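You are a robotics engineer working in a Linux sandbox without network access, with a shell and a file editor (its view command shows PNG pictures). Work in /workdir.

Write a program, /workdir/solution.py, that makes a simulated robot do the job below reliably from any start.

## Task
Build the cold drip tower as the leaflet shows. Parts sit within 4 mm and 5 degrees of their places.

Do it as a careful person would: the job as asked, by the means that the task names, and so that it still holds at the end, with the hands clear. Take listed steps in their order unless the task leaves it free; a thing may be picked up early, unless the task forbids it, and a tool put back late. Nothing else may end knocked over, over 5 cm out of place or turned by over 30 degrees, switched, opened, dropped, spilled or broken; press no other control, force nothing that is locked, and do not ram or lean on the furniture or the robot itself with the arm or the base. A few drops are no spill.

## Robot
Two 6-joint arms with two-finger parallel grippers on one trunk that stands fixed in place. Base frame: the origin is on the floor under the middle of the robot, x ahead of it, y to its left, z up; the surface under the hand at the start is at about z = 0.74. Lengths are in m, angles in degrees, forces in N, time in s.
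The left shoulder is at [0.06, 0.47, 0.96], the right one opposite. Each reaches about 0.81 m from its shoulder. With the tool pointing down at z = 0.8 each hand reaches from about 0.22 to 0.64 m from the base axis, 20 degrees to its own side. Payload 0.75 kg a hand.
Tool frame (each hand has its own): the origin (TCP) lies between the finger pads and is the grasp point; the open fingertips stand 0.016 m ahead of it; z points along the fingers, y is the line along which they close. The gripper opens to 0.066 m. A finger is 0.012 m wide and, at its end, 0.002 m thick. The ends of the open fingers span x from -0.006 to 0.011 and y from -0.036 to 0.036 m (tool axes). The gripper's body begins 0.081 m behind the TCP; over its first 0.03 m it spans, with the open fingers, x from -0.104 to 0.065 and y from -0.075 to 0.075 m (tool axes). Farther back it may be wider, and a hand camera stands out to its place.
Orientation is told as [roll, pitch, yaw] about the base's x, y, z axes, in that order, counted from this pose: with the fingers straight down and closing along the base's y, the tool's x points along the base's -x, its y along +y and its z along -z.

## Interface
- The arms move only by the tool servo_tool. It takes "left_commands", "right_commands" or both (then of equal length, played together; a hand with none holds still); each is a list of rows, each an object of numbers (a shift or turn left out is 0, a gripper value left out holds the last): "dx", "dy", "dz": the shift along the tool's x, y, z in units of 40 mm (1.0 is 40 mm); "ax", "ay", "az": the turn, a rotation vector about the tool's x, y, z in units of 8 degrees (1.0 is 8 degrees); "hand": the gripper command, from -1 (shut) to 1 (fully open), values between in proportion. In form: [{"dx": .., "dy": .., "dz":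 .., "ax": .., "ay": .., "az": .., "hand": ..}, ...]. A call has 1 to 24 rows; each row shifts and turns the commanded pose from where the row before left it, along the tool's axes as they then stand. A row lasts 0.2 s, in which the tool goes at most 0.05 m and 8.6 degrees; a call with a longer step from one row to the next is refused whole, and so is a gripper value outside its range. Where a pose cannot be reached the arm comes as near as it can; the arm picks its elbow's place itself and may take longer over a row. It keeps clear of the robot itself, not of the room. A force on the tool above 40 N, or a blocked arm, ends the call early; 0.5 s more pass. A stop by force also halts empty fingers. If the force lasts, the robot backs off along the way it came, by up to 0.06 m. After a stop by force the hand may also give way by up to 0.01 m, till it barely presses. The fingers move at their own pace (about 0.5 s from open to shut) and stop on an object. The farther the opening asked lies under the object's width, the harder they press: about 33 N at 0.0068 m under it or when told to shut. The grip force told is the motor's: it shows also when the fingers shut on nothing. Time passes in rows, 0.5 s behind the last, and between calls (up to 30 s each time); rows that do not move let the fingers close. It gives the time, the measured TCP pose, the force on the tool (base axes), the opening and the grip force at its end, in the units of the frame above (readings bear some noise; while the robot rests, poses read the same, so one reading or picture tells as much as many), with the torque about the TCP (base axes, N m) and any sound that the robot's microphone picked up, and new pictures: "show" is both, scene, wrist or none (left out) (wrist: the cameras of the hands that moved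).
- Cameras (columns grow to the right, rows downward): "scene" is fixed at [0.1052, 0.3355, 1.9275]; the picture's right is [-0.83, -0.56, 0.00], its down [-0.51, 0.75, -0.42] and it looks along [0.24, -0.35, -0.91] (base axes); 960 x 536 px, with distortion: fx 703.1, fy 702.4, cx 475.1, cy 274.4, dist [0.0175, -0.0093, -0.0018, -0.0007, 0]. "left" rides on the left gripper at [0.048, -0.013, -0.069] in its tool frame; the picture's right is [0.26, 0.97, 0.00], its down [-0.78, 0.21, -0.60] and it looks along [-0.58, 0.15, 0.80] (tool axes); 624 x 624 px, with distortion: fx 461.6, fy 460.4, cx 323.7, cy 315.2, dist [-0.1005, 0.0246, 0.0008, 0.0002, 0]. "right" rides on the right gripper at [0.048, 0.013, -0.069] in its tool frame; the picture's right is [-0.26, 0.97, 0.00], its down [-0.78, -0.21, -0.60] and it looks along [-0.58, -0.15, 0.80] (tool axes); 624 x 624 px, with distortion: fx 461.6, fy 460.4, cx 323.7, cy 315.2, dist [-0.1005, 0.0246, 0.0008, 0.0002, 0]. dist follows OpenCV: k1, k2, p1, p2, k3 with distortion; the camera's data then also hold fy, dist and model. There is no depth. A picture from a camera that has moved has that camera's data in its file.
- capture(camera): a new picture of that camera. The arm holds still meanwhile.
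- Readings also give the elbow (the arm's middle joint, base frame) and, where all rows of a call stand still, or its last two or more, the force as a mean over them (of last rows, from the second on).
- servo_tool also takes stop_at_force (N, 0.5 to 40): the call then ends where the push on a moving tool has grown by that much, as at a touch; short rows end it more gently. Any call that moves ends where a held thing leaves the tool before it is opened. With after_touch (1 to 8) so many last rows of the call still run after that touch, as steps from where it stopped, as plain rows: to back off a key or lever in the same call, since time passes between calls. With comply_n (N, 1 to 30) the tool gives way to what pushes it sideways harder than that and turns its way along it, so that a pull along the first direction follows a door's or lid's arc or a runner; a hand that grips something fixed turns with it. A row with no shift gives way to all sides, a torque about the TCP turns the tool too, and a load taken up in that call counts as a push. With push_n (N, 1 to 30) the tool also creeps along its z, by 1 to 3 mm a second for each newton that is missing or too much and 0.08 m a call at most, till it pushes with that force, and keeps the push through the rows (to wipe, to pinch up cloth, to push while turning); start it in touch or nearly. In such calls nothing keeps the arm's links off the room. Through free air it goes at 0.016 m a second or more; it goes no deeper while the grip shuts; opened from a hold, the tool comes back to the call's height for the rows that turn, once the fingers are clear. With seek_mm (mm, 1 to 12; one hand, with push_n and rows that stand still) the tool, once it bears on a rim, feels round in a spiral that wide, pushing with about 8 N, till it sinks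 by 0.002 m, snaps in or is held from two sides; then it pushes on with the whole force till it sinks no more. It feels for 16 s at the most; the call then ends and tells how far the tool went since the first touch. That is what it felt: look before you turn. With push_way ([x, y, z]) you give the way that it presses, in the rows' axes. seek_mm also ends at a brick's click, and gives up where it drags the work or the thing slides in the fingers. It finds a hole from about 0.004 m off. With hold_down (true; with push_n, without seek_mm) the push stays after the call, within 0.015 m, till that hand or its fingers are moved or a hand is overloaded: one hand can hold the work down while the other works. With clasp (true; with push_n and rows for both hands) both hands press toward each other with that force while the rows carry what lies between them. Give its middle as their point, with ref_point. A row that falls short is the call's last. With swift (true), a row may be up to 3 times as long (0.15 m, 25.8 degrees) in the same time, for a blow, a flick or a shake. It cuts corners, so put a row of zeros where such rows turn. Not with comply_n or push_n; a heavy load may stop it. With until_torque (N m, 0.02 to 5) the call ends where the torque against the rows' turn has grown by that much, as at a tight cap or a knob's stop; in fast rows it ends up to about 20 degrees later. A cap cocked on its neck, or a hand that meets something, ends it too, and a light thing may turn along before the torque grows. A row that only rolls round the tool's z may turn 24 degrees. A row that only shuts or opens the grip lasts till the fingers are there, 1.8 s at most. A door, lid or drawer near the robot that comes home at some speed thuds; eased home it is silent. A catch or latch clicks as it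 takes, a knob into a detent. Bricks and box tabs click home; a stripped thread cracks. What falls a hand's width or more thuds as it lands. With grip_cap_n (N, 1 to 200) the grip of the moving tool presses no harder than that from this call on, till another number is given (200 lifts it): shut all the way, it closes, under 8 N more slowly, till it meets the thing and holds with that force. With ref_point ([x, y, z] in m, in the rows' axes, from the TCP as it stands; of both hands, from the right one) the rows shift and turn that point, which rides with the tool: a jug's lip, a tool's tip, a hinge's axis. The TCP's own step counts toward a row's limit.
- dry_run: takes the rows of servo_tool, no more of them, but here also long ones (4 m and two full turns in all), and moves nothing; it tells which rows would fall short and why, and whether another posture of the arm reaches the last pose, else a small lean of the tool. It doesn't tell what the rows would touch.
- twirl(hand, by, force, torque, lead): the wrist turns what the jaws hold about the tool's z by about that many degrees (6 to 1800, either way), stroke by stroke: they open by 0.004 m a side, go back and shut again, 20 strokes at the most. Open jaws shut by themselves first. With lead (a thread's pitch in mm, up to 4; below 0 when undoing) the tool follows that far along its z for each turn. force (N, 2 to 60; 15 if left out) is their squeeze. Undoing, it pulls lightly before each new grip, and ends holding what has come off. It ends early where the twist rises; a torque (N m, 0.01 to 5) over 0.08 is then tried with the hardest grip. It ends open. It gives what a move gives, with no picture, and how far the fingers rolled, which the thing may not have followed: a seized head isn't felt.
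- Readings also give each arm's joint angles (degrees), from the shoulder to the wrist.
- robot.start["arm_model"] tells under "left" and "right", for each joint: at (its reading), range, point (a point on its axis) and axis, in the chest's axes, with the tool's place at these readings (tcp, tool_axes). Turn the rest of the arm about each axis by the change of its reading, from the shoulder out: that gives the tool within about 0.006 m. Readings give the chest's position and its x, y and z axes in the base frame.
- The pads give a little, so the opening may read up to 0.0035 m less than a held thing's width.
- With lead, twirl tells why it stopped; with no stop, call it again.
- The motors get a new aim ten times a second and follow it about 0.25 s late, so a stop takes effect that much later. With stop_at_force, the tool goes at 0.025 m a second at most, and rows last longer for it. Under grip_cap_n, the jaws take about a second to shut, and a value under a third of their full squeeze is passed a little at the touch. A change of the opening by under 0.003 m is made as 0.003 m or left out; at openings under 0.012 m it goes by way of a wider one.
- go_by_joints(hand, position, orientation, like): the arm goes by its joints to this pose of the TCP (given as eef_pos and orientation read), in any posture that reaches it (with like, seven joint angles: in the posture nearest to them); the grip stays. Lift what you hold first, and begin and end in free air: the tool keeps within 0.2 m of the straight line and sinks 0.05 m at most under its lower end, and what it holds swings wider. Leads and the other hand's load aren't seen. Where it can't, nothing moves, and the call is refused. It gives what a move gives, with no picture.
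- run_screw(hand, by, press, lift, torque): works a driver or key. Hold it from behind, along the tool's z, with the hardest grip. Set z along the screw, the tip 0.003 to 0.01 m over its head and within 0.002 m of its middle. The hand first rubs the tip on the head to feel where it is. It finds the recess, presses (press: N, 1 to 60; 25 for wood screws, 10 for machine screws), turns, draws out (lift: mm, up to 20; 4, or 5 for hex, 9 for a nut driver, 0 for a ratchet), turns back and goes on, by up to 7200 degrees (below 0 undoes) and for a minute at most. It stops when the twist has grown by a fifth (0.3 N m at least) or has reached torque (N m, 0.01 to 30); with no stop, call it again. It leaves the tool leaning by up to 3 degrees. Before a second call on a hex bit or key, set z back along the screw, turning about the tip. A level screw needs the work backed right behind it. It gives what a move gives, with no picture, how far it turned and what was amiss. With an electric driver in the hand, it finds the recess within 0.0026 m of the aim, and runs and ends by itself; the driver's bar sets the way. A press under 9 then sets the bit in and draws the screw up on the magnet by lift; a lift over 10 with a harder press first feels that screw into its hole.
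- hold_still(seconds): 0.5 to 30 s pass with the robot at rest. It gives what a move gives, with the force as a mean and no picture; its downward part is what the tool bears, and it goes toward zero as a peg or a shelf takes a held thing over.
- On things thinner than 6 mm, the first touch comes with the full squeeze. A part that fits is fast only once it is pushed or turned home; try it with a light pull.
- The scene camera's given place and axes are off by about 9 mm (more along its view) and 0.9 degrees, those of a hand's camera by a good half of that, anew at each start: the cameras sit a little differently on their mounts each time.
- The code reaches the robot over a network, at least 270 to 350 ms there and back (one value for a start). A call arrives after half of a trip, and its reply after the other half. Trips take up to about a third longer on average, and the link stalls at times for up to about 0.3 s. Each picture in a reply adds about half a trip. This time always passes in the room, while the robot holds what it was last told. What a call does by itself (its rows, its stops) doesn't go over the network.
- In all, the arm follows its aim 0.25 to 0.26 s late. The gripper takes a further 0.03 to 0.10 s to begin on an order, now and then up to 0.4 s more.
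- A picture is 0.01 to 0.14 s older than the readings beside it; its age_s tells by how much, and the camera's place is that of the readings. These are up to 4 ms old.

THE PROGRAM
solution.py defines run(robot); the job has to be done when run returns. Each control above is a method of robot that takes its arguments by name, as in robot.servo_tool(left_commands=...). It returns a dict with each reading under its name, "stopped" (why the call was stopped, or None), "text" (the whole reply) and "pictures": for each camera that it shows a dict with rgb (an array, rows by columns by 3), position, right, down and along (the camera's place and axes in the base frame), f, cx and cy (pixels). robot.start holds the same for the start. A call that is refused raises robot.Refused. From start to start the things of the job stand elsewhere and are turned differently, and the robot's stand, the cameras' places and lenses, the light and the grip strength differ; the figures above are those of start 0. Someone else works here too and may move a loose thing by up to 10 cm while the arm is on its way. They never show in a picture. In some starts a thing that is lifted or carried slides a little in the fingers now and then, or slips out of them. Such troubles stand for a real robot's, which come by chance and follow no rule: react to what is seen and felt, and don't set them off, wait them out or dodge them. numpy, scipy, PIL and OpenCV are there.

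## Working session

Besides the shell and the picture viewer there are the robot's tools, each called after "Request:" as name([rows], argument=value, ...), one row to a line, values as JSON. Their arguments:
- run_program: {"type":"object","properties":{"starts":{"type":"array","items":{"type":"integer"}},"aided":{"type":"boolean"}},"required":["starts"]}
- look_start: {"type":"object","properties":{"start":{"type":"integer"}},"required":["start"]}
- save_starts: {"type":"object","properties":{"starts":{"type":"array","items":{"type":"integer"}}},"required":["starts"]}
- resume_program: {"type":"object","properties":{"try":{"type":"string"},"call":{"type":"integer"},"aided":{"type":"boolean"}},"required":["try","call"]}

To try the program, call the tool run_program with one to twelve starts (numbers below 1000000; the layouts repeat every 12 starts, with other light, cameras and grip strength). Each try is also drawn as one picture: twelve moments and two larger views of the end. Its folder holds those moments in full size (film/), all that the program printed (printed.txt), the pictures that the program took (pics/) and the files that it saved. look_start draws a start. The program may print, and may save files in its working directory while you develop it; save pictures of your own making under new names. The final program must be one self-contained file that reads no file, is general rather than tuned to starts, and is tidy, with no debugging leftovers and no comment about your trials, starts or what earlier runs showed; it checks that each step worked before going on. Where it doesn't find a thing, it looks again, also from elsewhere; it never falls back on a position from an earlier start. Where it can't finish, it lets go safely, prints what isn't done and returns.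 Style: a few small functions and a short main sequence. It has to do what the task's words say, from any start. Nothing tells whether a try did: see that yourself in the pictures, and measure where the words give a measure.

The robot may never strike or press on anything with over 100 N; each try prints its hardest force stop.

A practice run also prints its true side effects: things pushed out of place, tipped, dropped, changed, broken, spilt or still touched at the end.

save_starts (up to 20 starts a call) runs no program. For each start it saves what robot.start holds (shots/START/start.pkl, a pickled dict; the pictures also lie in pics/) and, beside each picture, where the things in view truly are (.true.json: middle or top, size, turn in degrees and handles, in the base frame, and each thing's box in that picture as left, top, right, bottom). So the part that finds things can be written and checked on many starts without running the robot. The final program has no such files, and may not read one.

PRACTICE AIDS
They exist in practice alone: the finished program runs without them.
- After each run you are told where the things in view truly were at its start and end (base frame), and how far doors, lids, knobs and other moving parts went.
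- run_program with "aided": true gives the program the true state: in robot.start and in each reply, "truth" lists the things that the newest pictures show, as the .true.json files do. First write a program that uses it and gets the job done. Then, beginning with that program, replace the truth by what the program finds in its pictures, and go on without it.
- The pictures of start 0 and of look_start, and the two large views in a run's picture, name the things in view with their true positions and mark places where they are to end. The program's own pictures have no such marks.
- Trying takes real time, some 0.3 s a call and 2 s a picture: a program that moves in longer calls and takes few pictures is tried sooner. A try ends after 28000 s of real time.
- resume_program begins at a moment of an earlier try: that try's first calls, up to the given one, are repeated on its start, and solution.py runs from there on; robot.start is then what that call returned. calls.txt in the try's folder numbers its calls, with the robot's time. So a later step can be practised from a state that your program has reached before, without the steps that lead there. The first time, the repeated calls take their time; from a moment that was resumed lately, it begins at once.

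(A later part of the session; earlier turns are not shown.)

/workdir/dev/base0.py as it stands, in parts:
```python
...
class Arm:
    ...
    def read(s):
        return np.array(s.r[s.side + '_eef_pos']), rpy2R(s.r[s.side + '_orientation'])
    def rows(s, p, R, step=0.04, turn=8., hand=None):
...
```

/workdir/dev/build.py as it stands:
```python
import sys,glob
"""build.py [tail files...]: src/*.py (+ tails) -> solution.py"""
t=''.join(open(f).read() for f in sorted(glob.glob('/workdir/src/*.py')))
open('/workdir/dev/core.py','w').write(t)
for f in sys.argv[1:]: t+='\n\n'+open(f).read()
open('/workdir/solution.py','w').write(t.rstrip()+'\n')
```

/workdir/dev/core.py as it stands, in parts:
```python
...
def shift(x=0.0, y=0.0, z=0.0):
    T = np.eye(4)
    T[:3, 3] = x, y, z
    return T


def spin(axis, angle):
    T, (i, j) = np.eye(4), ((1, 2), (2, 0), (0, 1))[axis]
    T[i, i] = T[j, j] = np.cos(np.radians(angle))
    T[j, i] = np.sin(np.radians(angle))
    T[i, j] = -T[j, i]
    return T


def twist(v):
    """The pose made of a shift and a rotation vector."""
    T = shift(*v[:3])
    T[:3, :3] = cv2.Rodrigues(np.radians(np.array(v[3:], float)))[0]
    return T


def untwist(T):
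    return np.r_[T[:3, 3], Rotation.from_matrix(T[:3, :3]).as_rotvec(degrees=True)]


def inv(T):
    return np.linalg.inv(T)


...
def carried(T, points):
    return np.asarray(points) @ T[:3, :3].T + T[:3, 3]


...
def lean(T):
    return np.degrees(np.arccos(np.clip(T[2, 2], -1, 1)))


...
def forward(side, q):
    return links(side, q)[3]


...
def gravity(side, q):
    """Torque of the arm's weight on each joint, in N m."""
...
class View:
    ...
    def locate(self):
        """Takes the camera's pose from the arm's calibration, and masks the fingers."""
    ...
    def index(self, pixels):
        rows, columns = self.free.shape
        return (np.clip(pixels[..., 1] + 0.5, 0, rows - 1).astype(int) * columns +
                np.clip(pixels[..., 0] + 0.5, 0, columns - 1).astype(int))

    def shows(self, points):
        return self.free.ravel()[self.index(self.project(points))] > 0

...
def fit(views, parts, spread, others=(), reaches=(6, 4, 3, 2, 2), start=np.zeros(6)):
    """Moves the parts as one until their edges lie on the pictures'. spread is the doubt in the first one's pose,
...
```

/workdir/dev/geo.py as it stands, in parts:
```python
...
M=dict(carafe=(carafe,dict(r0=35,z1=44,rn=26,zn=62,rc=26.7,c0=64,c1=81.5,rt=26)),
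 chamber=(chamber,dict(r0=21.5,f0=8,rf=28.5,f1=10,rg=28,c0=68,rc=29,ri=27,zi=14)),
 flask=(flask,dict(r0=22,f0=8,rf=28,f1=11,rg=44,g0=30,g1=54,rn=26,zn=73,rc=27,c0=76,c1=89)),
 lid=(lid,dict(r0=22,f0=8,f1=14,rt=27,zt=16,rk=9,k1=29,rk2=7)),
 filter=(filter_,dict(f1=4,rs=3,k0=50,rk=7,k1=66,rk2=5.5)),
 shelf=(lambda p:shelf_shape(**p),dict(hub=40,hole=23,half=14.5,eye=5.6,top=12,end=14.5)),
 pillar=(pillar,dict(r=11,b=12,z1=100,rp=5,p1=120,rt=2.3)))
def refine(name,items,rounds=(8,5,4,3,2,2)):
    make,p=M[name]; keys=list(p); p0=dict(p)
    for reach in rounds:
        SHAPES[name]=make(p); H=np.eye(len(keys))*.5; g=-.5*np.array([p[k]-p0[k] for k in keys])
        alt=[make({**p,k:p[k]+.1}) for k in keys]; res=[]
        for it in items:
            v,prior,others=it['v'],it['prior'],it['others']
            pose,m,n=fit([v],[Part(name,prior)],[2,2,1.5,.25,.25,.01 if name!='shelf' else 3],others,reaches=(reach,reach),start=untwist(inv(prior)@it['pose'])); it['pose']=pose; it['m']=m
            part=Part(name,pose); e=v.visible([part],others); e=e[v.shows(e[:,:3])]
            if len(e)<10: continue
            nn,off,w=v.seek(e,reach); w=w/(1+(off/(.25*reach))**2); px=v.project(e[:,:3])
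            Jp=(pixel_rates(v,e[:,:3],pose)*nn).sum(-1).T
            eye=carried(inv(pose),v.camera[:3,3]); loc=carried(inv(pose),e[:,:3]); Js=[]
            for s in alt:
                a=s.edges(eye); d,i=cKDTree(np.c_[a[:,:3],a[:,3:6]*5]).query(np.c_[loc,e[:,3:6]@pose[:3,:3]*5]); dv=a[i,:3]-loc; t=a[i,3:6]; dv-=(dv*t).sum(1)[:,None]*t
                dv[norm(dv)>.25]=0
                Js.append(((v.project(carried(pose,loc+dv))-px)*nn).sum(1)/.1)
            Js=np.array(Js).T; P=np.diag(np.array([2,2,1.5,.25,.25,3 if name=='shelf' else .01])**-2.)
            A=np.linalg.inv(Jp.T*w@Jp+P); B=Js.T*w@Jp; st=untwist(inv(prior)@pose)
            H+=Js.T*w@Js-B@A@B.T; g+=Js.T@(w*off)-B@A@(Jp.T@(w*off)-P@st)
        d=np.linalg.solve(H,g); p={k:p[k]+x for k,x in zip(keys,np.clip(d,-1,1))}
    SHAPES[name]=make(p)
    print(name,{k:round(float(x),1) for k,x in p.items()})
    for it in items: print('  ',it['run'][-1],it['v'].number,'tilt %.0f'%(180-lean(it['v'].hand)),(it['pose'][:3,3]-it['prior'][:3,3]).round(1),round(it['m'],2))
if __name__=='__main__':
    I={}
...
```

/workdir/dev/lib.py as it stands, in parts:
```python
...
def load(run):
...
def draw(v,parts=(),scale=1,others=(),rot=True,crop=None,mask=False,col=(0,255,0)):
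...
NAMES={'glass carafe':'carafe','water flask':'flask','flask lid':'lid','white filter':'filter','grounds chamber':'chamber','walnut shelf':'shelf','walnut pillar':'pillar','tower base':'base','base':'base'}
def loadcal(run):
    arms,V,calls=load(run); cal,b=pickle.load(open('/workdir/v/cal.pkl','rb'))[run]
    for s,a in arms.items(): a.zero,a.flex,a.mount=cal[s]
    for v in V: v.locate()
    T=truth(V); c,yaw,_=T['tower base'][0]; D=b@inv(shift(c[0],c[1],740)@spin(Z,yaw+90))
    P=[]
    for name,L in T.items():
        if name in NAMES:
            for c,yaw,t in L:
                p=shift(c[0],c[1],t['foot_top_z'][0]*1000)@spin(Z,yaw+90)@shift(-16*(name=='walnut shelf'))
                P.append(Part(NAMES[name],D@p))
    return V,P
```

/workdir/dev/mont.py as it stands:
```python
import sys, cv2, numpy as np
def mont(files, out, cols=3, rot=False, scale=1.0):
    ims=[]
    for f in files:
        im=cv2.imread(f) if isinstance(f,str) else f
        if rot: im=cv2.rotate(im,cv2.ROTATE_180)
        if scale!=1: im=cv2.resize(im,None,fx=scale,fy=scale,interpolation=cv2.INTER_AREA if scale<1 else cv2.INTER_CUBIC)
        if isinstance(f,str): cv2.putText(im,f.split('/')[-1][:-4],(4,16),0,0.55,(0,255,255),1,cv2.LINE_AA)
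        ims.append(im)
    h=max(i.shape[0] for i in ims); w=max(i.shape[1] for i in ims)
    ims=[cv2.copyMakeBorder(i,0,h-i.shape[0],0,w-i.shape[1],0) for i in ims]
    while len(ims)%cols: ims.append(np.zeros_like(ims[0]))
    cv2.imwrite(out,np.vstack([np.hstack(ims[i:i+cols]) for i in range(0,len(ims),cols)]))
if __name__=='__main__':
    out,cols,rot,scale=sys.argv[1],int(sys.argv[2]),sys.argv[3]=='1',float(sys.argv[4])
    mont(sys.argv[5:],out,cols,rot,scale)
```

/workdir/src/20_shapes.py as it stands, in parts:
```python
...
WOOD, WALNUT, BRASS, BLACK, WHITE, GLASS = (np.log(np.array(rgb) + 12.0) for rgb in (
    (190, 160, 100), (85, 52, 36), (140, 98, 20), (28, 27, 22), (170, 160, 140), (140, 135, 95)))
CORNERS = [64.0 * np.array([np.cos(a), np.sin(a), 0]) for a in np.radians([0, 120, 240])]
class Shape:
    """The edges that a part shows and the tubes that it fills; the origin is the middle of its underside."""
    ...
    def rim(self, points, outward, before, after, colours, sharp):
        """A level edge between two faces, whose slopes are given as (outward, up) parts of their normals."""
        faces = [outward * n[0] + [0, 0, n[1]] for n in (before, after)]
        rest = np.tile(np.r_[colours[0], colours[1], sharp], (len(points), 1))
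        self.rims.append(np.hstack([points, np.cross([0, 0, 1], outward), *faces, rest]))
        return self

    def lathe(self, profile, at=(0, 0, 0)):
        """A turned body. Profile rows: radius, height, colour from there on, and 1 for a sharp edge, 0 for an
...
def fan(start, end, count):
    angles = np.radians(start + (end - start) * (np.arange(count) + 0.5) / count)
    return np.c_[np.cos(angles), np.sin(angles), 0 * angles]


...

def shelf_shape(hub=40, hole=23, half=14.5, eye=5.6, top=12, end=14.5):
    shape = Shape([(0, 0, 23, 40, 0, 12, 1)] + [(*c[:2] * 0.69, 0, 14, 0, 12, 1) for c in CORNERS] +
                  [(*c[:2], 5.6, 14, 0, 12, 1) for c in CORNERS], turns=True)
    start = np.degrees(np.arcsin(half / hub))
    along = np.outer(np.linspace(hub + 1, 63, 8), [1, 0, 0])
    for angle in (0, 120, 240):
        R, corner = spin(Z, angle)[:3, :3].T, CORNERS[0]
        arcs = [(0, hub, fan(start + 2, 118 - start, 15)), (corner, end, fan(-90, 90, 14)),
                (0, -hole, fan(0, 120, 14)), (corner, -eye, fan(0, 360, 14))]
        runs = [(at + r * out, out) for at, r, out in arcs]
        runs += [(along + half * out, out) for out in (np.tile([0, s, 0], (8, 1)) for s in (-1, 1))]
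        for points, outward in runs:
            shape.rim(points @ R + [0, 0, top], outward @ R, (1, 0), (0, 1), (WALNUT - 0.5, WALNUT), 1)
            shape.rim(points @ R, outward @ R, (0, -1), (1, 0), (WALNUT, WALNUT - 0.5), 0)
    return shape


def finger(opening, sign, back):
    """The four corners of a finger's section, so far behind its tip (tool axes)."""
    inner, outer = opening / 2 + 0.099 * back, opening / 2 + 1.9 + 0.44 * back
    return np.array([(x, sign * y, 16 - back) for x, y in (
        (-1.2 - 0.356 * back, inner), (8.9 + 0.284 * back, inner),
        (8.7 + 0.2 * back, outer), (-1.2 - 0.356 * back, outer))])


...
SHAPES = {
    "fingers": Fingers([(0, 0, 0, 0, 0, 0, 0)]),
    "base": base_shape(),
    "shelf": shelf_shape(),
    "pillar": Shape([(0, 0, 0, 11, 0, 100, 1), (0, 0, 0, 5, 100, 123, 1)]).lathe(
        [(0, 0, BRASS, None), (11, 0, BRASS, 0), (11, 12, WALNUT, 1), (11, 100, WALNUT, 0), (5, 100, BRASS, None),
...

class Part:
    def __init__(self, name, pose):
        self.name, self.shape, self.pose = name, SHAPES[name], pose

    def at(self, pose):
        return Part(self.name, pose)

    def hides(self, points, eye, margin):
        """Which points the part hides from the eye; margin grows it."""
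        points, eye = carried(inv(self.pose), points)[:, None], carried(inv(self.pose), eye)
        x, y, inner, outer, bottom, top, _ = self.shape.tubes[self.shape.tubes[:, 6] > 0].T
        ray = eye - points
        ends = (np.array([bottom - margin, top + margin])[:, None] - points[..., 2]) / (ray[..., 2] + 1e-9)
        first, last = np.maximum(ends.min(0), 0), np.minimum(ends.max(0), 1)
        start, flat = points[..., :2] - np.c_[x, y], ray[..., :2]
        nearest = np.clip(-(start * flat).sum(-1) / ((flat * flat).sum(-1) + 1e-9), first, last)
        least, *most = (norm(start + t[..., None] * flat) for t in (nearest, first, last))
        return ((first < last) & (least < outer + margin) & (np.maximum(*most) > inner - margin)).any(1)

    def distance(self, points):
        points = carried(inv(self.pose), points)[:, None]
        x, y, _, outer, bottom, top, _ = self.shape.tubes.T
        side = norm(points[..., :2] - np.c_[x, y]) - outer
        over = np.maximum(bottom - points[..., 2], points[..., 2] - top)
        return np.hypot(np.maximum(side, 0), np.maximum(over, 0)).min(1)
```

View /workdir/v/a.png

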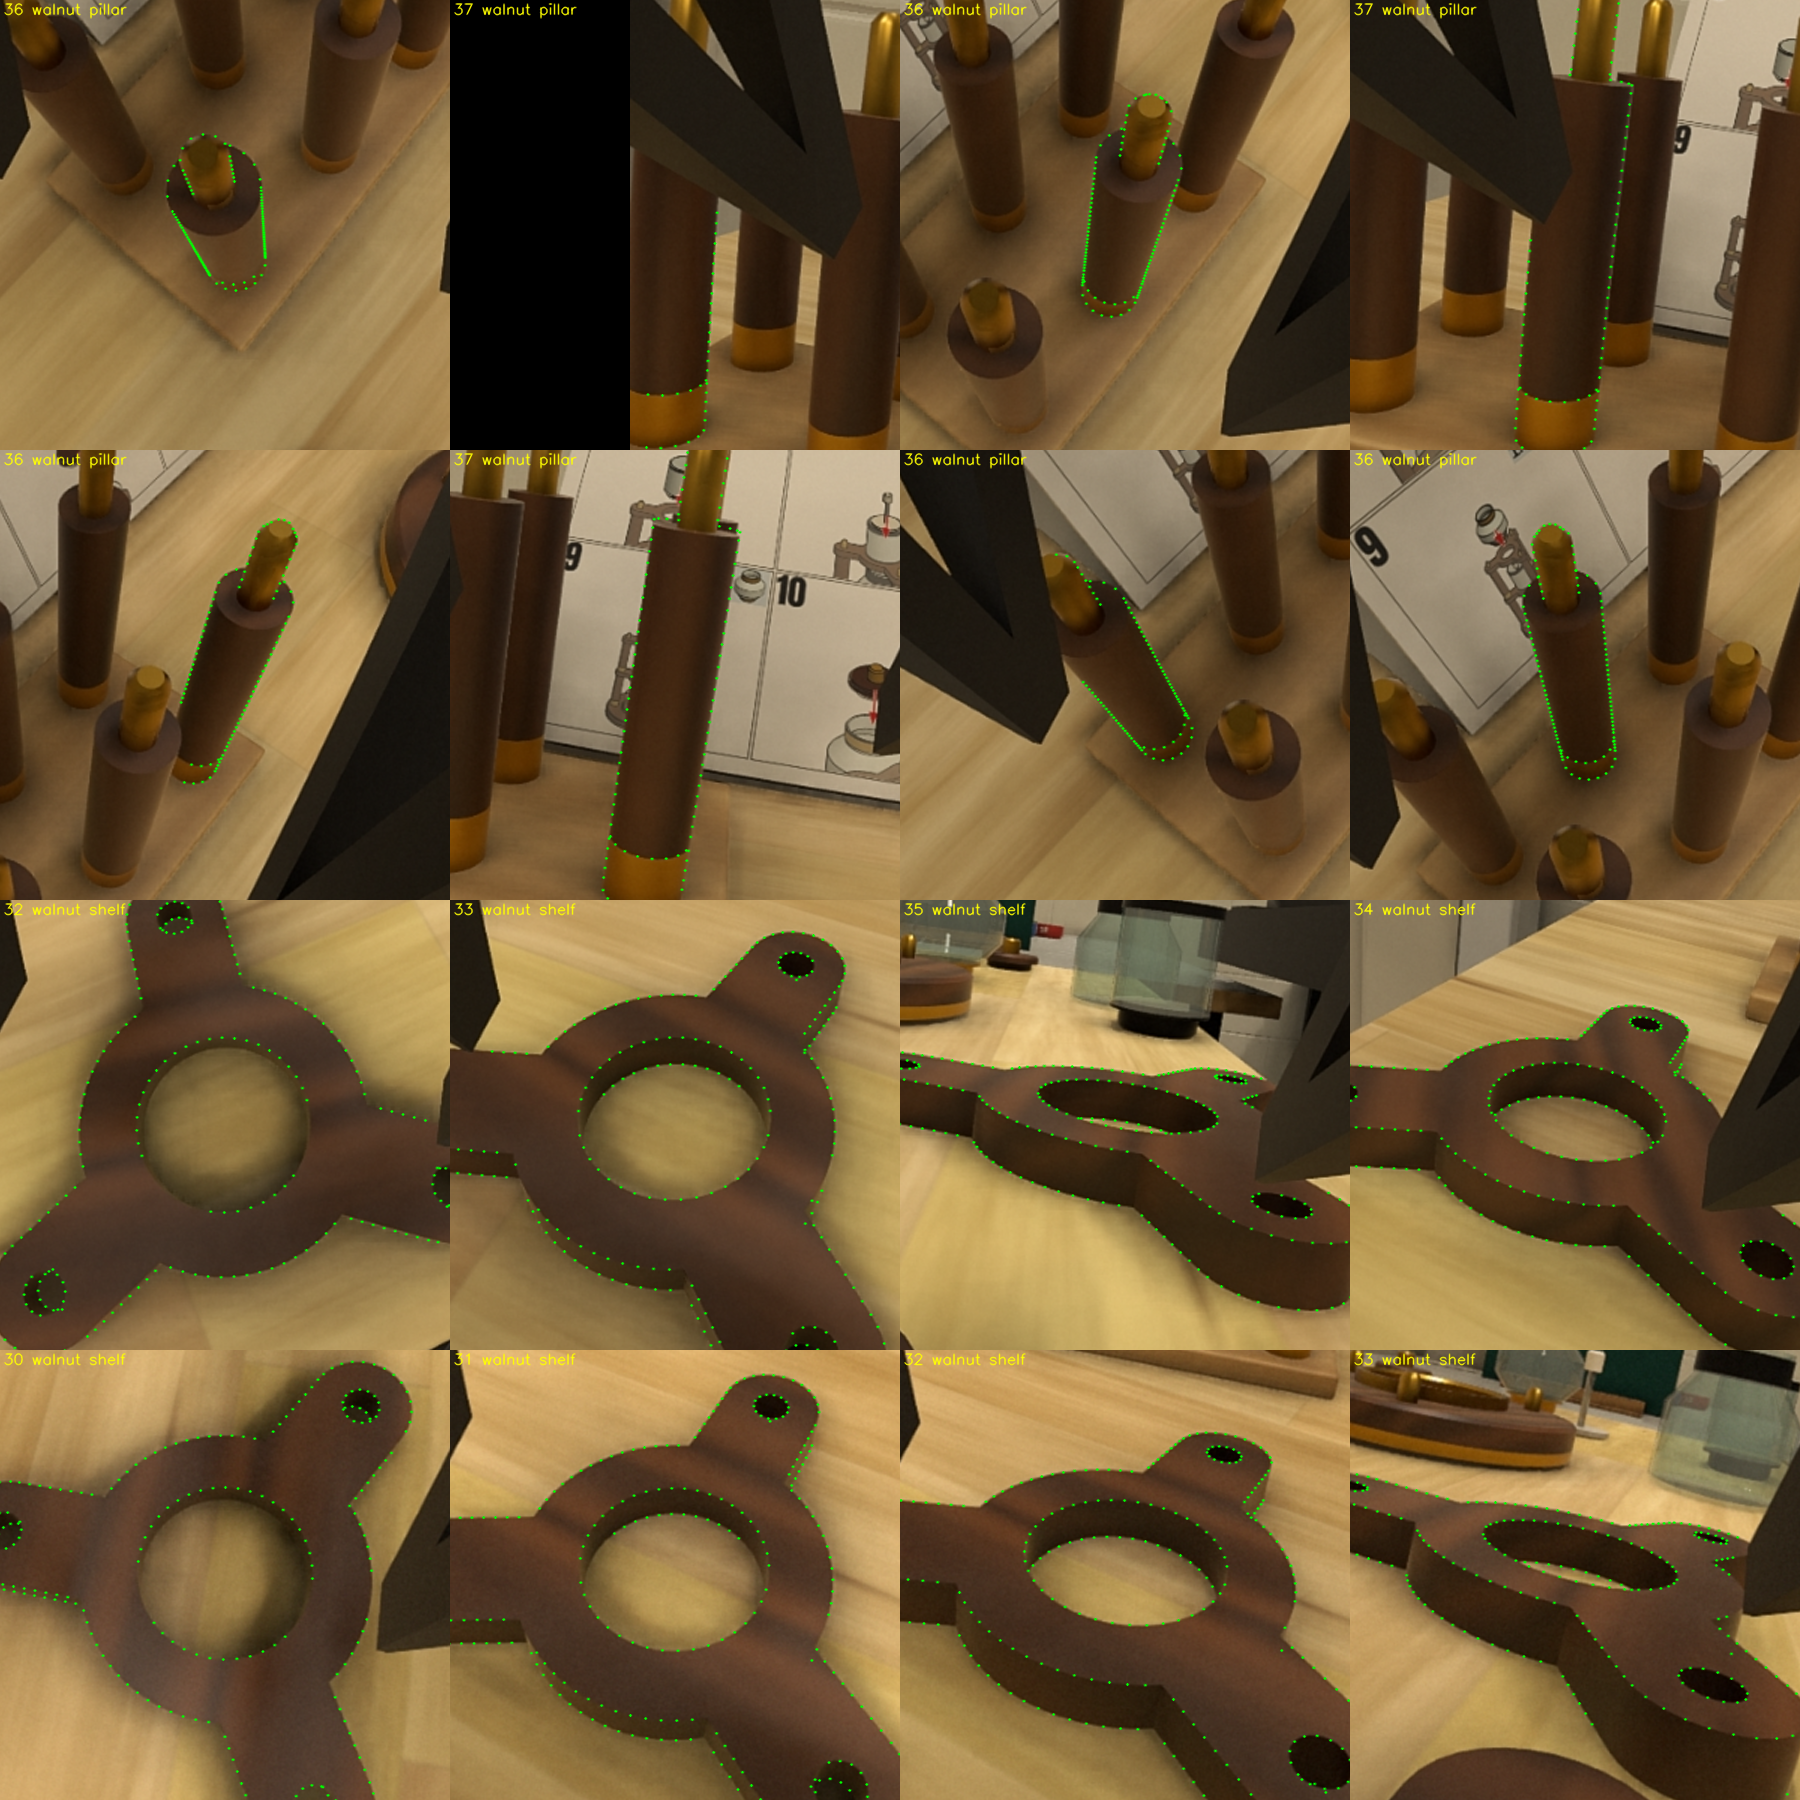

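```bash
cd /workdir; python3 - <<'E'
s=open('src/20_shapes.py').read()
i=s.index('def shelf_shape'); j=s.index('def finger(')
s=s[:i]+'''def shelf_shape():
    shape = Shape([(0, 0, 24, 40, 0, 12, 1)] + [(*c[:2] * share, 0, 15, 0, 12, 1) for c in CORNERS for share in (0.61, 0.69)] +
                  [(*c[:2], 5.5, 15, 0, 12, 1) for c in CORNERS], turns=True)
    arcs = [(0, 40, fan(24, 96, 15)), (CORNERS[0], 15, fan(-90, 90, 14)),
            (0, -24, fan(0, 120, 14)), (CORNERS[0], -5.4, fan(0, 360, 14))]
    runs = [(at + r * out, out) for at, r, out in arcs]
    runs += [(np.outer(np.linspace(40, 63, 8), [1, 0, 0]) + 15 * out, out) for out in
             (np.tile([0, side, 0], (8, 1)) for side in (-1, 1))]
    for (points, outward), angle in itertools.product(runs, (0, 120, 240)):
        R = spin(Z, angle)[:3, :3].T
        shape.rim(points @ R + [0, 0, 12], outward @ R, (1, 0), (0, 1), (WALNUT - 0.5, WALNUT), 1)
        shape.rim(points @ R, outward @ R, (0, -1), (1, 0), (WALNUT, WALNUT - 0.5), 0)
    return shape


'''+s[j:]
i=s.index('    "pillar": Shape'); j=s.index('class Part:')
s=s[:i]+'''    "pillar": Shape([(0, 0, 0, 11, 0, 100, 1), (0, 0, 0, 5, 100, 124, 1)]).lathe(
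        [(0, 0, BRASS, None), (10.8, 0, BRASS, 0), (10.8, 16, WALNUT, 1), (10.8, 100, WALNUT, 0),
         (4.9, 100, BRASS, None), (4.9, 122.5, BRASS, 0), (2.7, 126, BRASS, 0), (0, 126, BRASS, None)]),
    "carafe": Shape([(0, 0, 0, 38, 0, 50, 0), (0, 0, 0, 32, 50, 58, 0), (0, 0, 25, 26.3, 65, 82, 1)]).lathe(
        [(35, 0, GLASS, None), (37.6, 3, GLASS, 0), (37.6, 46, GLASS, 0), (25.8, 61, GLASS, None),
         (26.2, 65.2, BLACK, 1), (26.2, 81.7, BLACK, 0), (0, 81.7, BLACK, None)]),
    "chamber": Shape([(0, 0, 0, 21, 0, 11, 1), (0, 0, 0, 29, 11, 13.7, 1), (0, 0, 0, 29, 13, 70, 0),
                      (0, 0, 28.5, 29.5, 69, 76, 1)]).lathe(
        [(0, 0, BLACK, None), (21.2, 0, BLACK, 0), (21.2, 11, BLACK, None), (29, 11, BLACK, 0), (29, 13.7, BLACK, 0),
         (28.2, 13.7, GLASS, None), (28.2, 69.2, BLACK, None), (29.5, 69.2, BLACK, 1), (29.5, 76, BLACK, 0),
         (0, 76, BLACK, None)]),
    "filter": Shape([(0, 0, 0, 24, 0, 4, 1), (0, 0, 0, 3, 4, 50, 1), (0, 0, 0, 7, 50, 66, 1)]).lathe(
        [(0, 0, WHITE, None), (24, 0, WHITE, 0), (24, 4, WHITE, 1), (3, 4, WHITE, None), (3, 50, WHITE, None),
         (7, 50, WHITE, 0), (7, 65, WHITE, 0), (5, 67, WHITE, 0), (0, 67, WHITE, None)]),
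    "flask": Shape([(0, 0, 0, 22, 0, 11, 1), (0, 0, 0, 29, 11, 13, 1), (0, 0, 0, 44, 22, 62, 0),
                    (0, 0, 26.5, 27.5, 76, 89, 1)]).lathe(
        [(0, 0, BRASS, None), (22.2, 0, BRASS, 0), (22.2, 11, BRASS, None), (29, 11, BRASS, 0), (29, 13, GLASS, None),
         (43.9, 31, GLASS, 0), (43.9, 55, GLASS, 0), (26.5, 74, GLASS, None), (27.5, 76.3, BRASS, 1),
         (27.5, 88.3, BRASS, 0), (0, 88.3, BRASS, None)]),
    "lid": Shape([(0, 0, 0, 21.5, 0, 8, 1), (0, 0, 0, 29, 8, 14, 1), (0, 0, 0, 9, 14, 30, 1)]).lathe(
        [(0, 0, WALNUT, None), (21.5, 0, WALNUT, 0), (21.5, 7.8, WALNUT, None), (29, 7.8, WALNUT, 0),
         (29, 13.6, WALNUT, 0), (27, 15.8, WALNUT, 0), (9, 15.8, BRASS, None), (9, 29, BRASS, 0), (6.7, 31, BRASS, 0),
         (0, 31, BRASS, None)]),
}


'''+s[j:]
open('src/20_shapes.py','w').write(s)
E
python3 dev/build.py; cat > dev/t4.py <<'E'
from lib import *
# per-view free fits of all parts -> extended LS
D=[]
for run in ('008_start9','008_start7','008_start4'):
    V,P=loadcal(run)
    for k,p in enumerate(P):
        others=[o for o in P if o is not p]
        vs=[v for v in V if NAMES[v.tag]==p.name]
        if not vs or p.name=='pillar': continue
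        prior,m,n=fit(vs,[p],[3,3,.01,.01,.01,2 if p.shape.turns else .01],others,reaches=(10,7,5,3))
        for v in vs:
            if not v.shows(carried(prior,[[0,0,10]]))[0]: continue
            pose,m,n=fit([v],[p.at(prior)],[5,5,5]+([1,1,1] if p.shape.turns else [.15,.15,.01]),others)
            if m>.6: D.append(dict(run=run,side=v.arm.side,k=k,name=p.name,q=v.reading,seen=inv(v.camera)@pose,prior=prior,cal=(v.arm.zero,v.arm.flex,v.arm.mount),tilt=180-lean(v.hand)))
pickle.dump(D,open('/workdir/v/D.pkl','wb'))
E
python3 dev/t4.py; cat > dev/t5.py <<'E'
from lib import *
D=pickle.load(open('/workdir/v/D.pkl','rb'))
arms=sorted({(d['run'],d['side']) for d in D}); objs=sorted({(d['run'],d['k']) for d in D}); names=sorted({d['name'] for d in D})
def err(d,dq,dm):
    z,f,m=d['cal']; T=forward(d['side'],d['q']+z+f*gravity(d['side'],d['q'])+dq)@twist(dm)@m@d['seen']
    c=[0,0,SHAPES[d['name']].tubes[:,5].max()/2]; return untwist(inv(d['prior']@shift(*c))@T@shift(*c))
for d in D:
    d['e']=err(d,0,np.zeros(6)); d['J']=np.array([(err(d,u*.01,np.zeros(6))-d['e'])*100 for u in np.eye(6)]).T; d['M']=np.array([(err(d,0,u*.01)-d['e'])*100 for u in np.eye(6)]).T; d['g']=gravity(d['side'],d['q'])
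def solve(use):
    cols={};rows=[]
    for d in D:
        r={}
        a=(d['run'],d['side'])
        for j in range(6): r[('zero',a,j,1.5)]=d['J'][:,j]; r[('mount',a,j,.25)]=d['M'][:,j]
        for j in (0,1,5): r[('obj',d['run'],d['k'],j,5)]=np.eye(6)[j]
        r[('G','z',d['name'],3)]=np.eye(6)[2]
        for j in range(1,5):
            if 'flex' in use: r[('G','flex',j,1)]=d['J'][:,j]*d['g'][j]
            if 'ownflex' in use: r[('flex',a,j,[0,.05,.1,.2,.2][j])]=d['J'][:,j]*d['g'][j]
        for j in range(3,5):
            if 'play' in use: r[('G','play',j,1)]=d['J'][:,j]*np.tanh(d['g'][j]/.05)
        for j in range(6):
            if 'gain' in use: r[('gain',a,j,.5)]=d['J'][:,j]*(d['q'][j]-[0,20,90,0,60,0][j])/100
            if 'Gmount' in use: r[('G','mount',j,2)]=d['M'][:,j]
        w=np.array([1/.3,1/.3,1/.4]+[1/.2]*3) if d['name'] in('base','shelf') else np.array([1/.5,1/.5,1/.7,0,0,0])
        rows.append((r,d['e'],w))
        for k in r: cols.setdefault(k,len(cols))
    A=np.zeros((len(D),6,len(cols)))
    for i,(r,e,w) in enumerate(rows):
        for k,c in r.items(): A[i,:,cols[k]]=c
    E=np.array([r[1] for r in rows]); W=np.array([r[2] for r in rows]); Aw=(A*W[...,None]).reshape(-1,len(cols))
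    x=np.linalg.solve(Aw.T@Aw+np.diag([k[-1]**-2. for k in cols]),-Aw.T@(E*W).ravel()); R=E+A@x
    t=np.array([d['tilt'] for d in D]); nb=np.array([d['name']!='base' for d in D])
    print(use,'chi2 %.0f'%((R*W)**2).sum(),'rms other',R[nb,:3].std(0),'base',R[~nb].std(0),'z hi/lo',R[nb&(t>40),2].mean().round(2),R[nb&(t<20),2].mean().round(2))
    print('    ',{k[1:3]:round(float(x[i]),2) for k,i in cols.items() if k[0]=='G'})
    if use==['flex']: print('    dzero',[np.array([x[cols[('zero',a,j,1.5)]] for j in range(6)]) for a in arms])
for use in ([],['flex'],['flex','play'],['flex','ownflex'],['flex','gain'],['flex','Gmount']): solve(use)
E
python3 dev/t5.py
```

```text
[] chi2 173 rms other [0.27 0.21 0.57] base [0.17 0.19 0.16 0.14 0.1  0.11] z hi/lo -0.39 0.18
     {('z', 'base'): -0.87, ('z', 'shelf'): 0.59, ('z', 'carafe'): -0.57, ('z', 'chamber'): -0.06, ('z', 'filter'): -0.61, ('z', 'flask'): -0.84, ('z', 'lid'): 0.24}
['flex'] chi2 158 rms other [0.26 0.19 0.53] base [0.17 0.17 0.17 0.14 0.1  0.11] z hi/lo -0.19 0.12
     {('z', 'base'): -1.13, ('flex', 1): 0.0, ('flex', 2): 0.02, ('flex', 3): -0.02, ('flex', 4): -0.16, ('z', 'shelf'): 0.17, ('z', 'carafe'): -0.94, ('z', 'chamber'): -0.42, ('z', 'filter'): -1.03, ('z', 'flask'): -1.21, ('z', 'lid'): -0.19}
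    dzero [array([ 0.  , -0.29,  0.16, -0.  ,  0.01,  0.03]), array([ 0.07, -0.18, -0.02,  0.01,  0.04,  0.05]), array([-0.  , -0.21,  0.05, -0.01,  0.  , -0.02]), array([ 0.04, -0.16, -0.02, -0.02,  0.02,  0.  ]), array([-0.01, -0.23,  0.08, -0.02,  0.03, -0.01]), array([ 0.04, -0.19, -0.02,  0.02,  0.06, -0.01])]
['flex', 'play'] chi2 155 rms other [0.26 0.19 0.53] base [0.17 0.17 0.17 0.14 0.1  0.11] z hi/lo -0.19 0.11
     {('z', 'base'): -1.08, ('flex', 1): 0.0, ('flex', 2): 0.03, ('flex', 3): -0.06, ('flex', 4): -0.11, ('play', 3): 0.01, ('play', 4): -0.02, ('z', 'shelf'): 0.19, ('z', 'carafe'): -0.92, ('z', 'chamber'): -0.41, ('z', 'filter'): -1.01, ('z', 'flask'): -1.18, ('z', 'lid'): -0.19}
['flex', 'ownflex'] chi2 153 rms other [0.26 0.19 0.51] base [0.17 0.17 0.17 0.13 0.1  0.11] z hi/lo -0.17 0.11
     {('z', 'base'): -1.17, ('flex', 1): 0.0, ('flex', 2): 0.02, ('flex', 3): -0.01, ('flex', 4): -0.15, ('z', 'shelf'): 0.15, ('z', 'carafe'): -1.01, ('z', 'chamber'): -0.45, ('z', 'filter'): -1.08, ('z', 'flask'): -1.26, ('z', 'lid'): -0.28}
['flex', 'gain'] chi2 130 rms other [0.24 0.2  0.49] base [0.14 0.15 0.13 0.12 0.1  0.11] z hi/lo 0.01 0.03
     {('z', 'base'): -1.43, ('flex', 1): 0.03, ('flex', 2): -0.0, ('flex', 3): -0.28, ('flex', 4): -0.2, ('z', 'shelf'): -0.12, ('z', 'carafe'): -1.03, ('z', 'chamber'): -0.57, ('z', 'filter'): -1.22, ('z', 'flask'): -1.42, ('z', 'lid'): -0.36}
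['flex', 'Gmount'] chi2 146 rms other [0.25 0.2  0.51] base [0.16 0.17 0.16 0.12 0.09 0.11] z hi/lo -0.1 0.09
     {('z', 'base'): -2.44, ('flex', 1): 0.01, ('flex', 2): 0.01, ('flex', 3): -0.2, ('flex', 4): -0.28, ('mount', 0): -0.06, ('mount', 1): -0.08, ('mount', 2): -0.9, ('mount', 3): -0.01, ('mount', 4): 0.06, ('mount', 5): -0.01, ('z', 'shelf'): -1.05, ('z', 'carafe'): -2.21, ('z', 'chamber'): -1.66, ('z', 'filter'): -2.37, ('z', 'flask'): -2.51, ('z', 'lid'): -1.41}
```

```bash
cd /workdir; cat > dev/t6.py <<'E'
from lib import *
import geo
exec(open('/workdir/dev/t5.py').read().split("for use in ([],")[0].replace("r[('G','z',d['name'],3)]","r[('G','z',d['name'],.01 if d['name']=='shelf' else 3)]").replace("    if use==['flex']:","    return x,cols\n    if use==['flex']:"))
x,cols=solve(['flex'])
cal=pickle.load(open('/workdir/v/cal.pkl','rb'))
N=None
def base(p):
    shape = Shape([(0, 0, 0, 83, 0, 18, 1), (0, 0, 39, 43, 20, 25, 1)] + [(*c[:2], 0, 5, 20, 33, 1) for c in CORNERS], turns=True)
    shape.lathe([(p['r0'], 0, BRASS, N), (p['r0'], p['b'], WALNUT, 1), (p['r'], p['s'], WALNUT, 0), (p['rt'], p['t'], WALNUT, 0),
                 (p['ro'], p['t'], BRASS, N), (p['ro'], p['zo'], BRASS, 1), (41.5, p['zo'], BRASS, N), (p['ri'], p['zi'], WALNUT, 1), (p['ri'], 20, WALNUT, N)])
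    for corner in CORNERS:
        shape.lathe([(p['rs'], 20, BRASS, N), (p['rs'], p['zs'], BRASS, 0), (p['rp'], p['zp'], BRASS, 0), (0, p['zp'], BRASS, N)], corner*p['R']/64)
    return shape
geo.M['base']=(base,dict(r0=83,b=6,r=83,s=18,rt=81,t=20,ro=43,zo=27,ri=39,zi=24.5,rs=5,zs=30,rp=2.3,zp=36,R=64))
items=[]
for run in cal:
    V,P=loadcal(run); A={v.arm.side:v.arm for v in V}
    for s,a in A.items():
        a.zero=a.zero+[x[cols[('zero',(run,s),j,1.5)]] for j in range(6)]; a.mount=twist([x[cols[('mount',(run,s),j,.25)]] for j in range(6)])@a.mount
        a.flex=a.flex+np.r_[0,[x[cols[('G','flex',j,1)]] for j in range(1,5)],0]
    for v in V: v.locate()
    p=[p for p in P if p.name=='base'][0]; others=[o for o in P if o is not p]
    vs=[v for v in V if v.shows(carried(p.pose,CORNERS+[np.zeros(3)])).sum()>=3]
    prior,m,n=fit(vs,[p],[3,3,.01,.01,.01,2],others)
    items+=[dict(v=v,prior=prior,pose=prior,others=others,run=run) for v in vs]
src=open('/workdir/dev/geo.py').read(); i=src.index('def refine'); j=src.index("if __name__")
exec(src[i:j].replace("[2,2,1.5,.25,.25,.01 if name!='shelf' else 3]","[.5,.5,.4,.08,.08,.1]").replace("[2,2,1.5,.25,.25,3 if name=='shelf' else .01]","[.5,.5,.4,.08,.08,.1]").replace("    for it in items: print","    for it in items[:0]: print"),geo.__dict__)
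geo.refine('base',items,(4,3,2,2,2)); print(len(items),np.mean([it['m'] for it in items]),np.mean([untwist(inv(it['prior'])@it['pose']) for it in items],0))
mont([draw(it['v'],[Part('base',it['pose'])],3,it['others'],crop=(carried(it['pose'],[0,0,20]),150)) for it in (items[1],items[7],items[30],items[-1])],'/workdir/v/a.png',2)
E
python3 dev/t6.py
```

```text
['flex'] chi2 157 rms other [0.26 0.2  0.53] base [0.17 0.17 0.17 0.13 0.1  0.11] z hi/lo -0.19 0.11
     {('z', 'base'): -1.31, ('flex', 1): 0.01, ('flex', 2): 0.02, ('flex', 3): -0.02, ('flex', 4): -0.16, ('z', 'shelf'): 0.0, ('z', 'carafe'): -1.09, ('z', 'chamber'): -0.56, ('z', 'filter'): -1.2, ('z', 'flask'): -1.37, ('z', 'lid'): -0.33}
base {'r0': 83.2, 'b': 8.0, 'r': 83.3, 's': 18.8, 'rt': 81.4, 't': 21.0, 'ro': 43.2, 'zo': 28.1, 'ri': 39.0, 'zi': 25.8, 'rs': 4.9, 'zs': 31.3, 'rp': 3.1, 'zp': 35.0, 'R': 64.3}
73 0.7507384257791341 [-0.39  0.05  0.    0.01 -0.01  0.  ]
```

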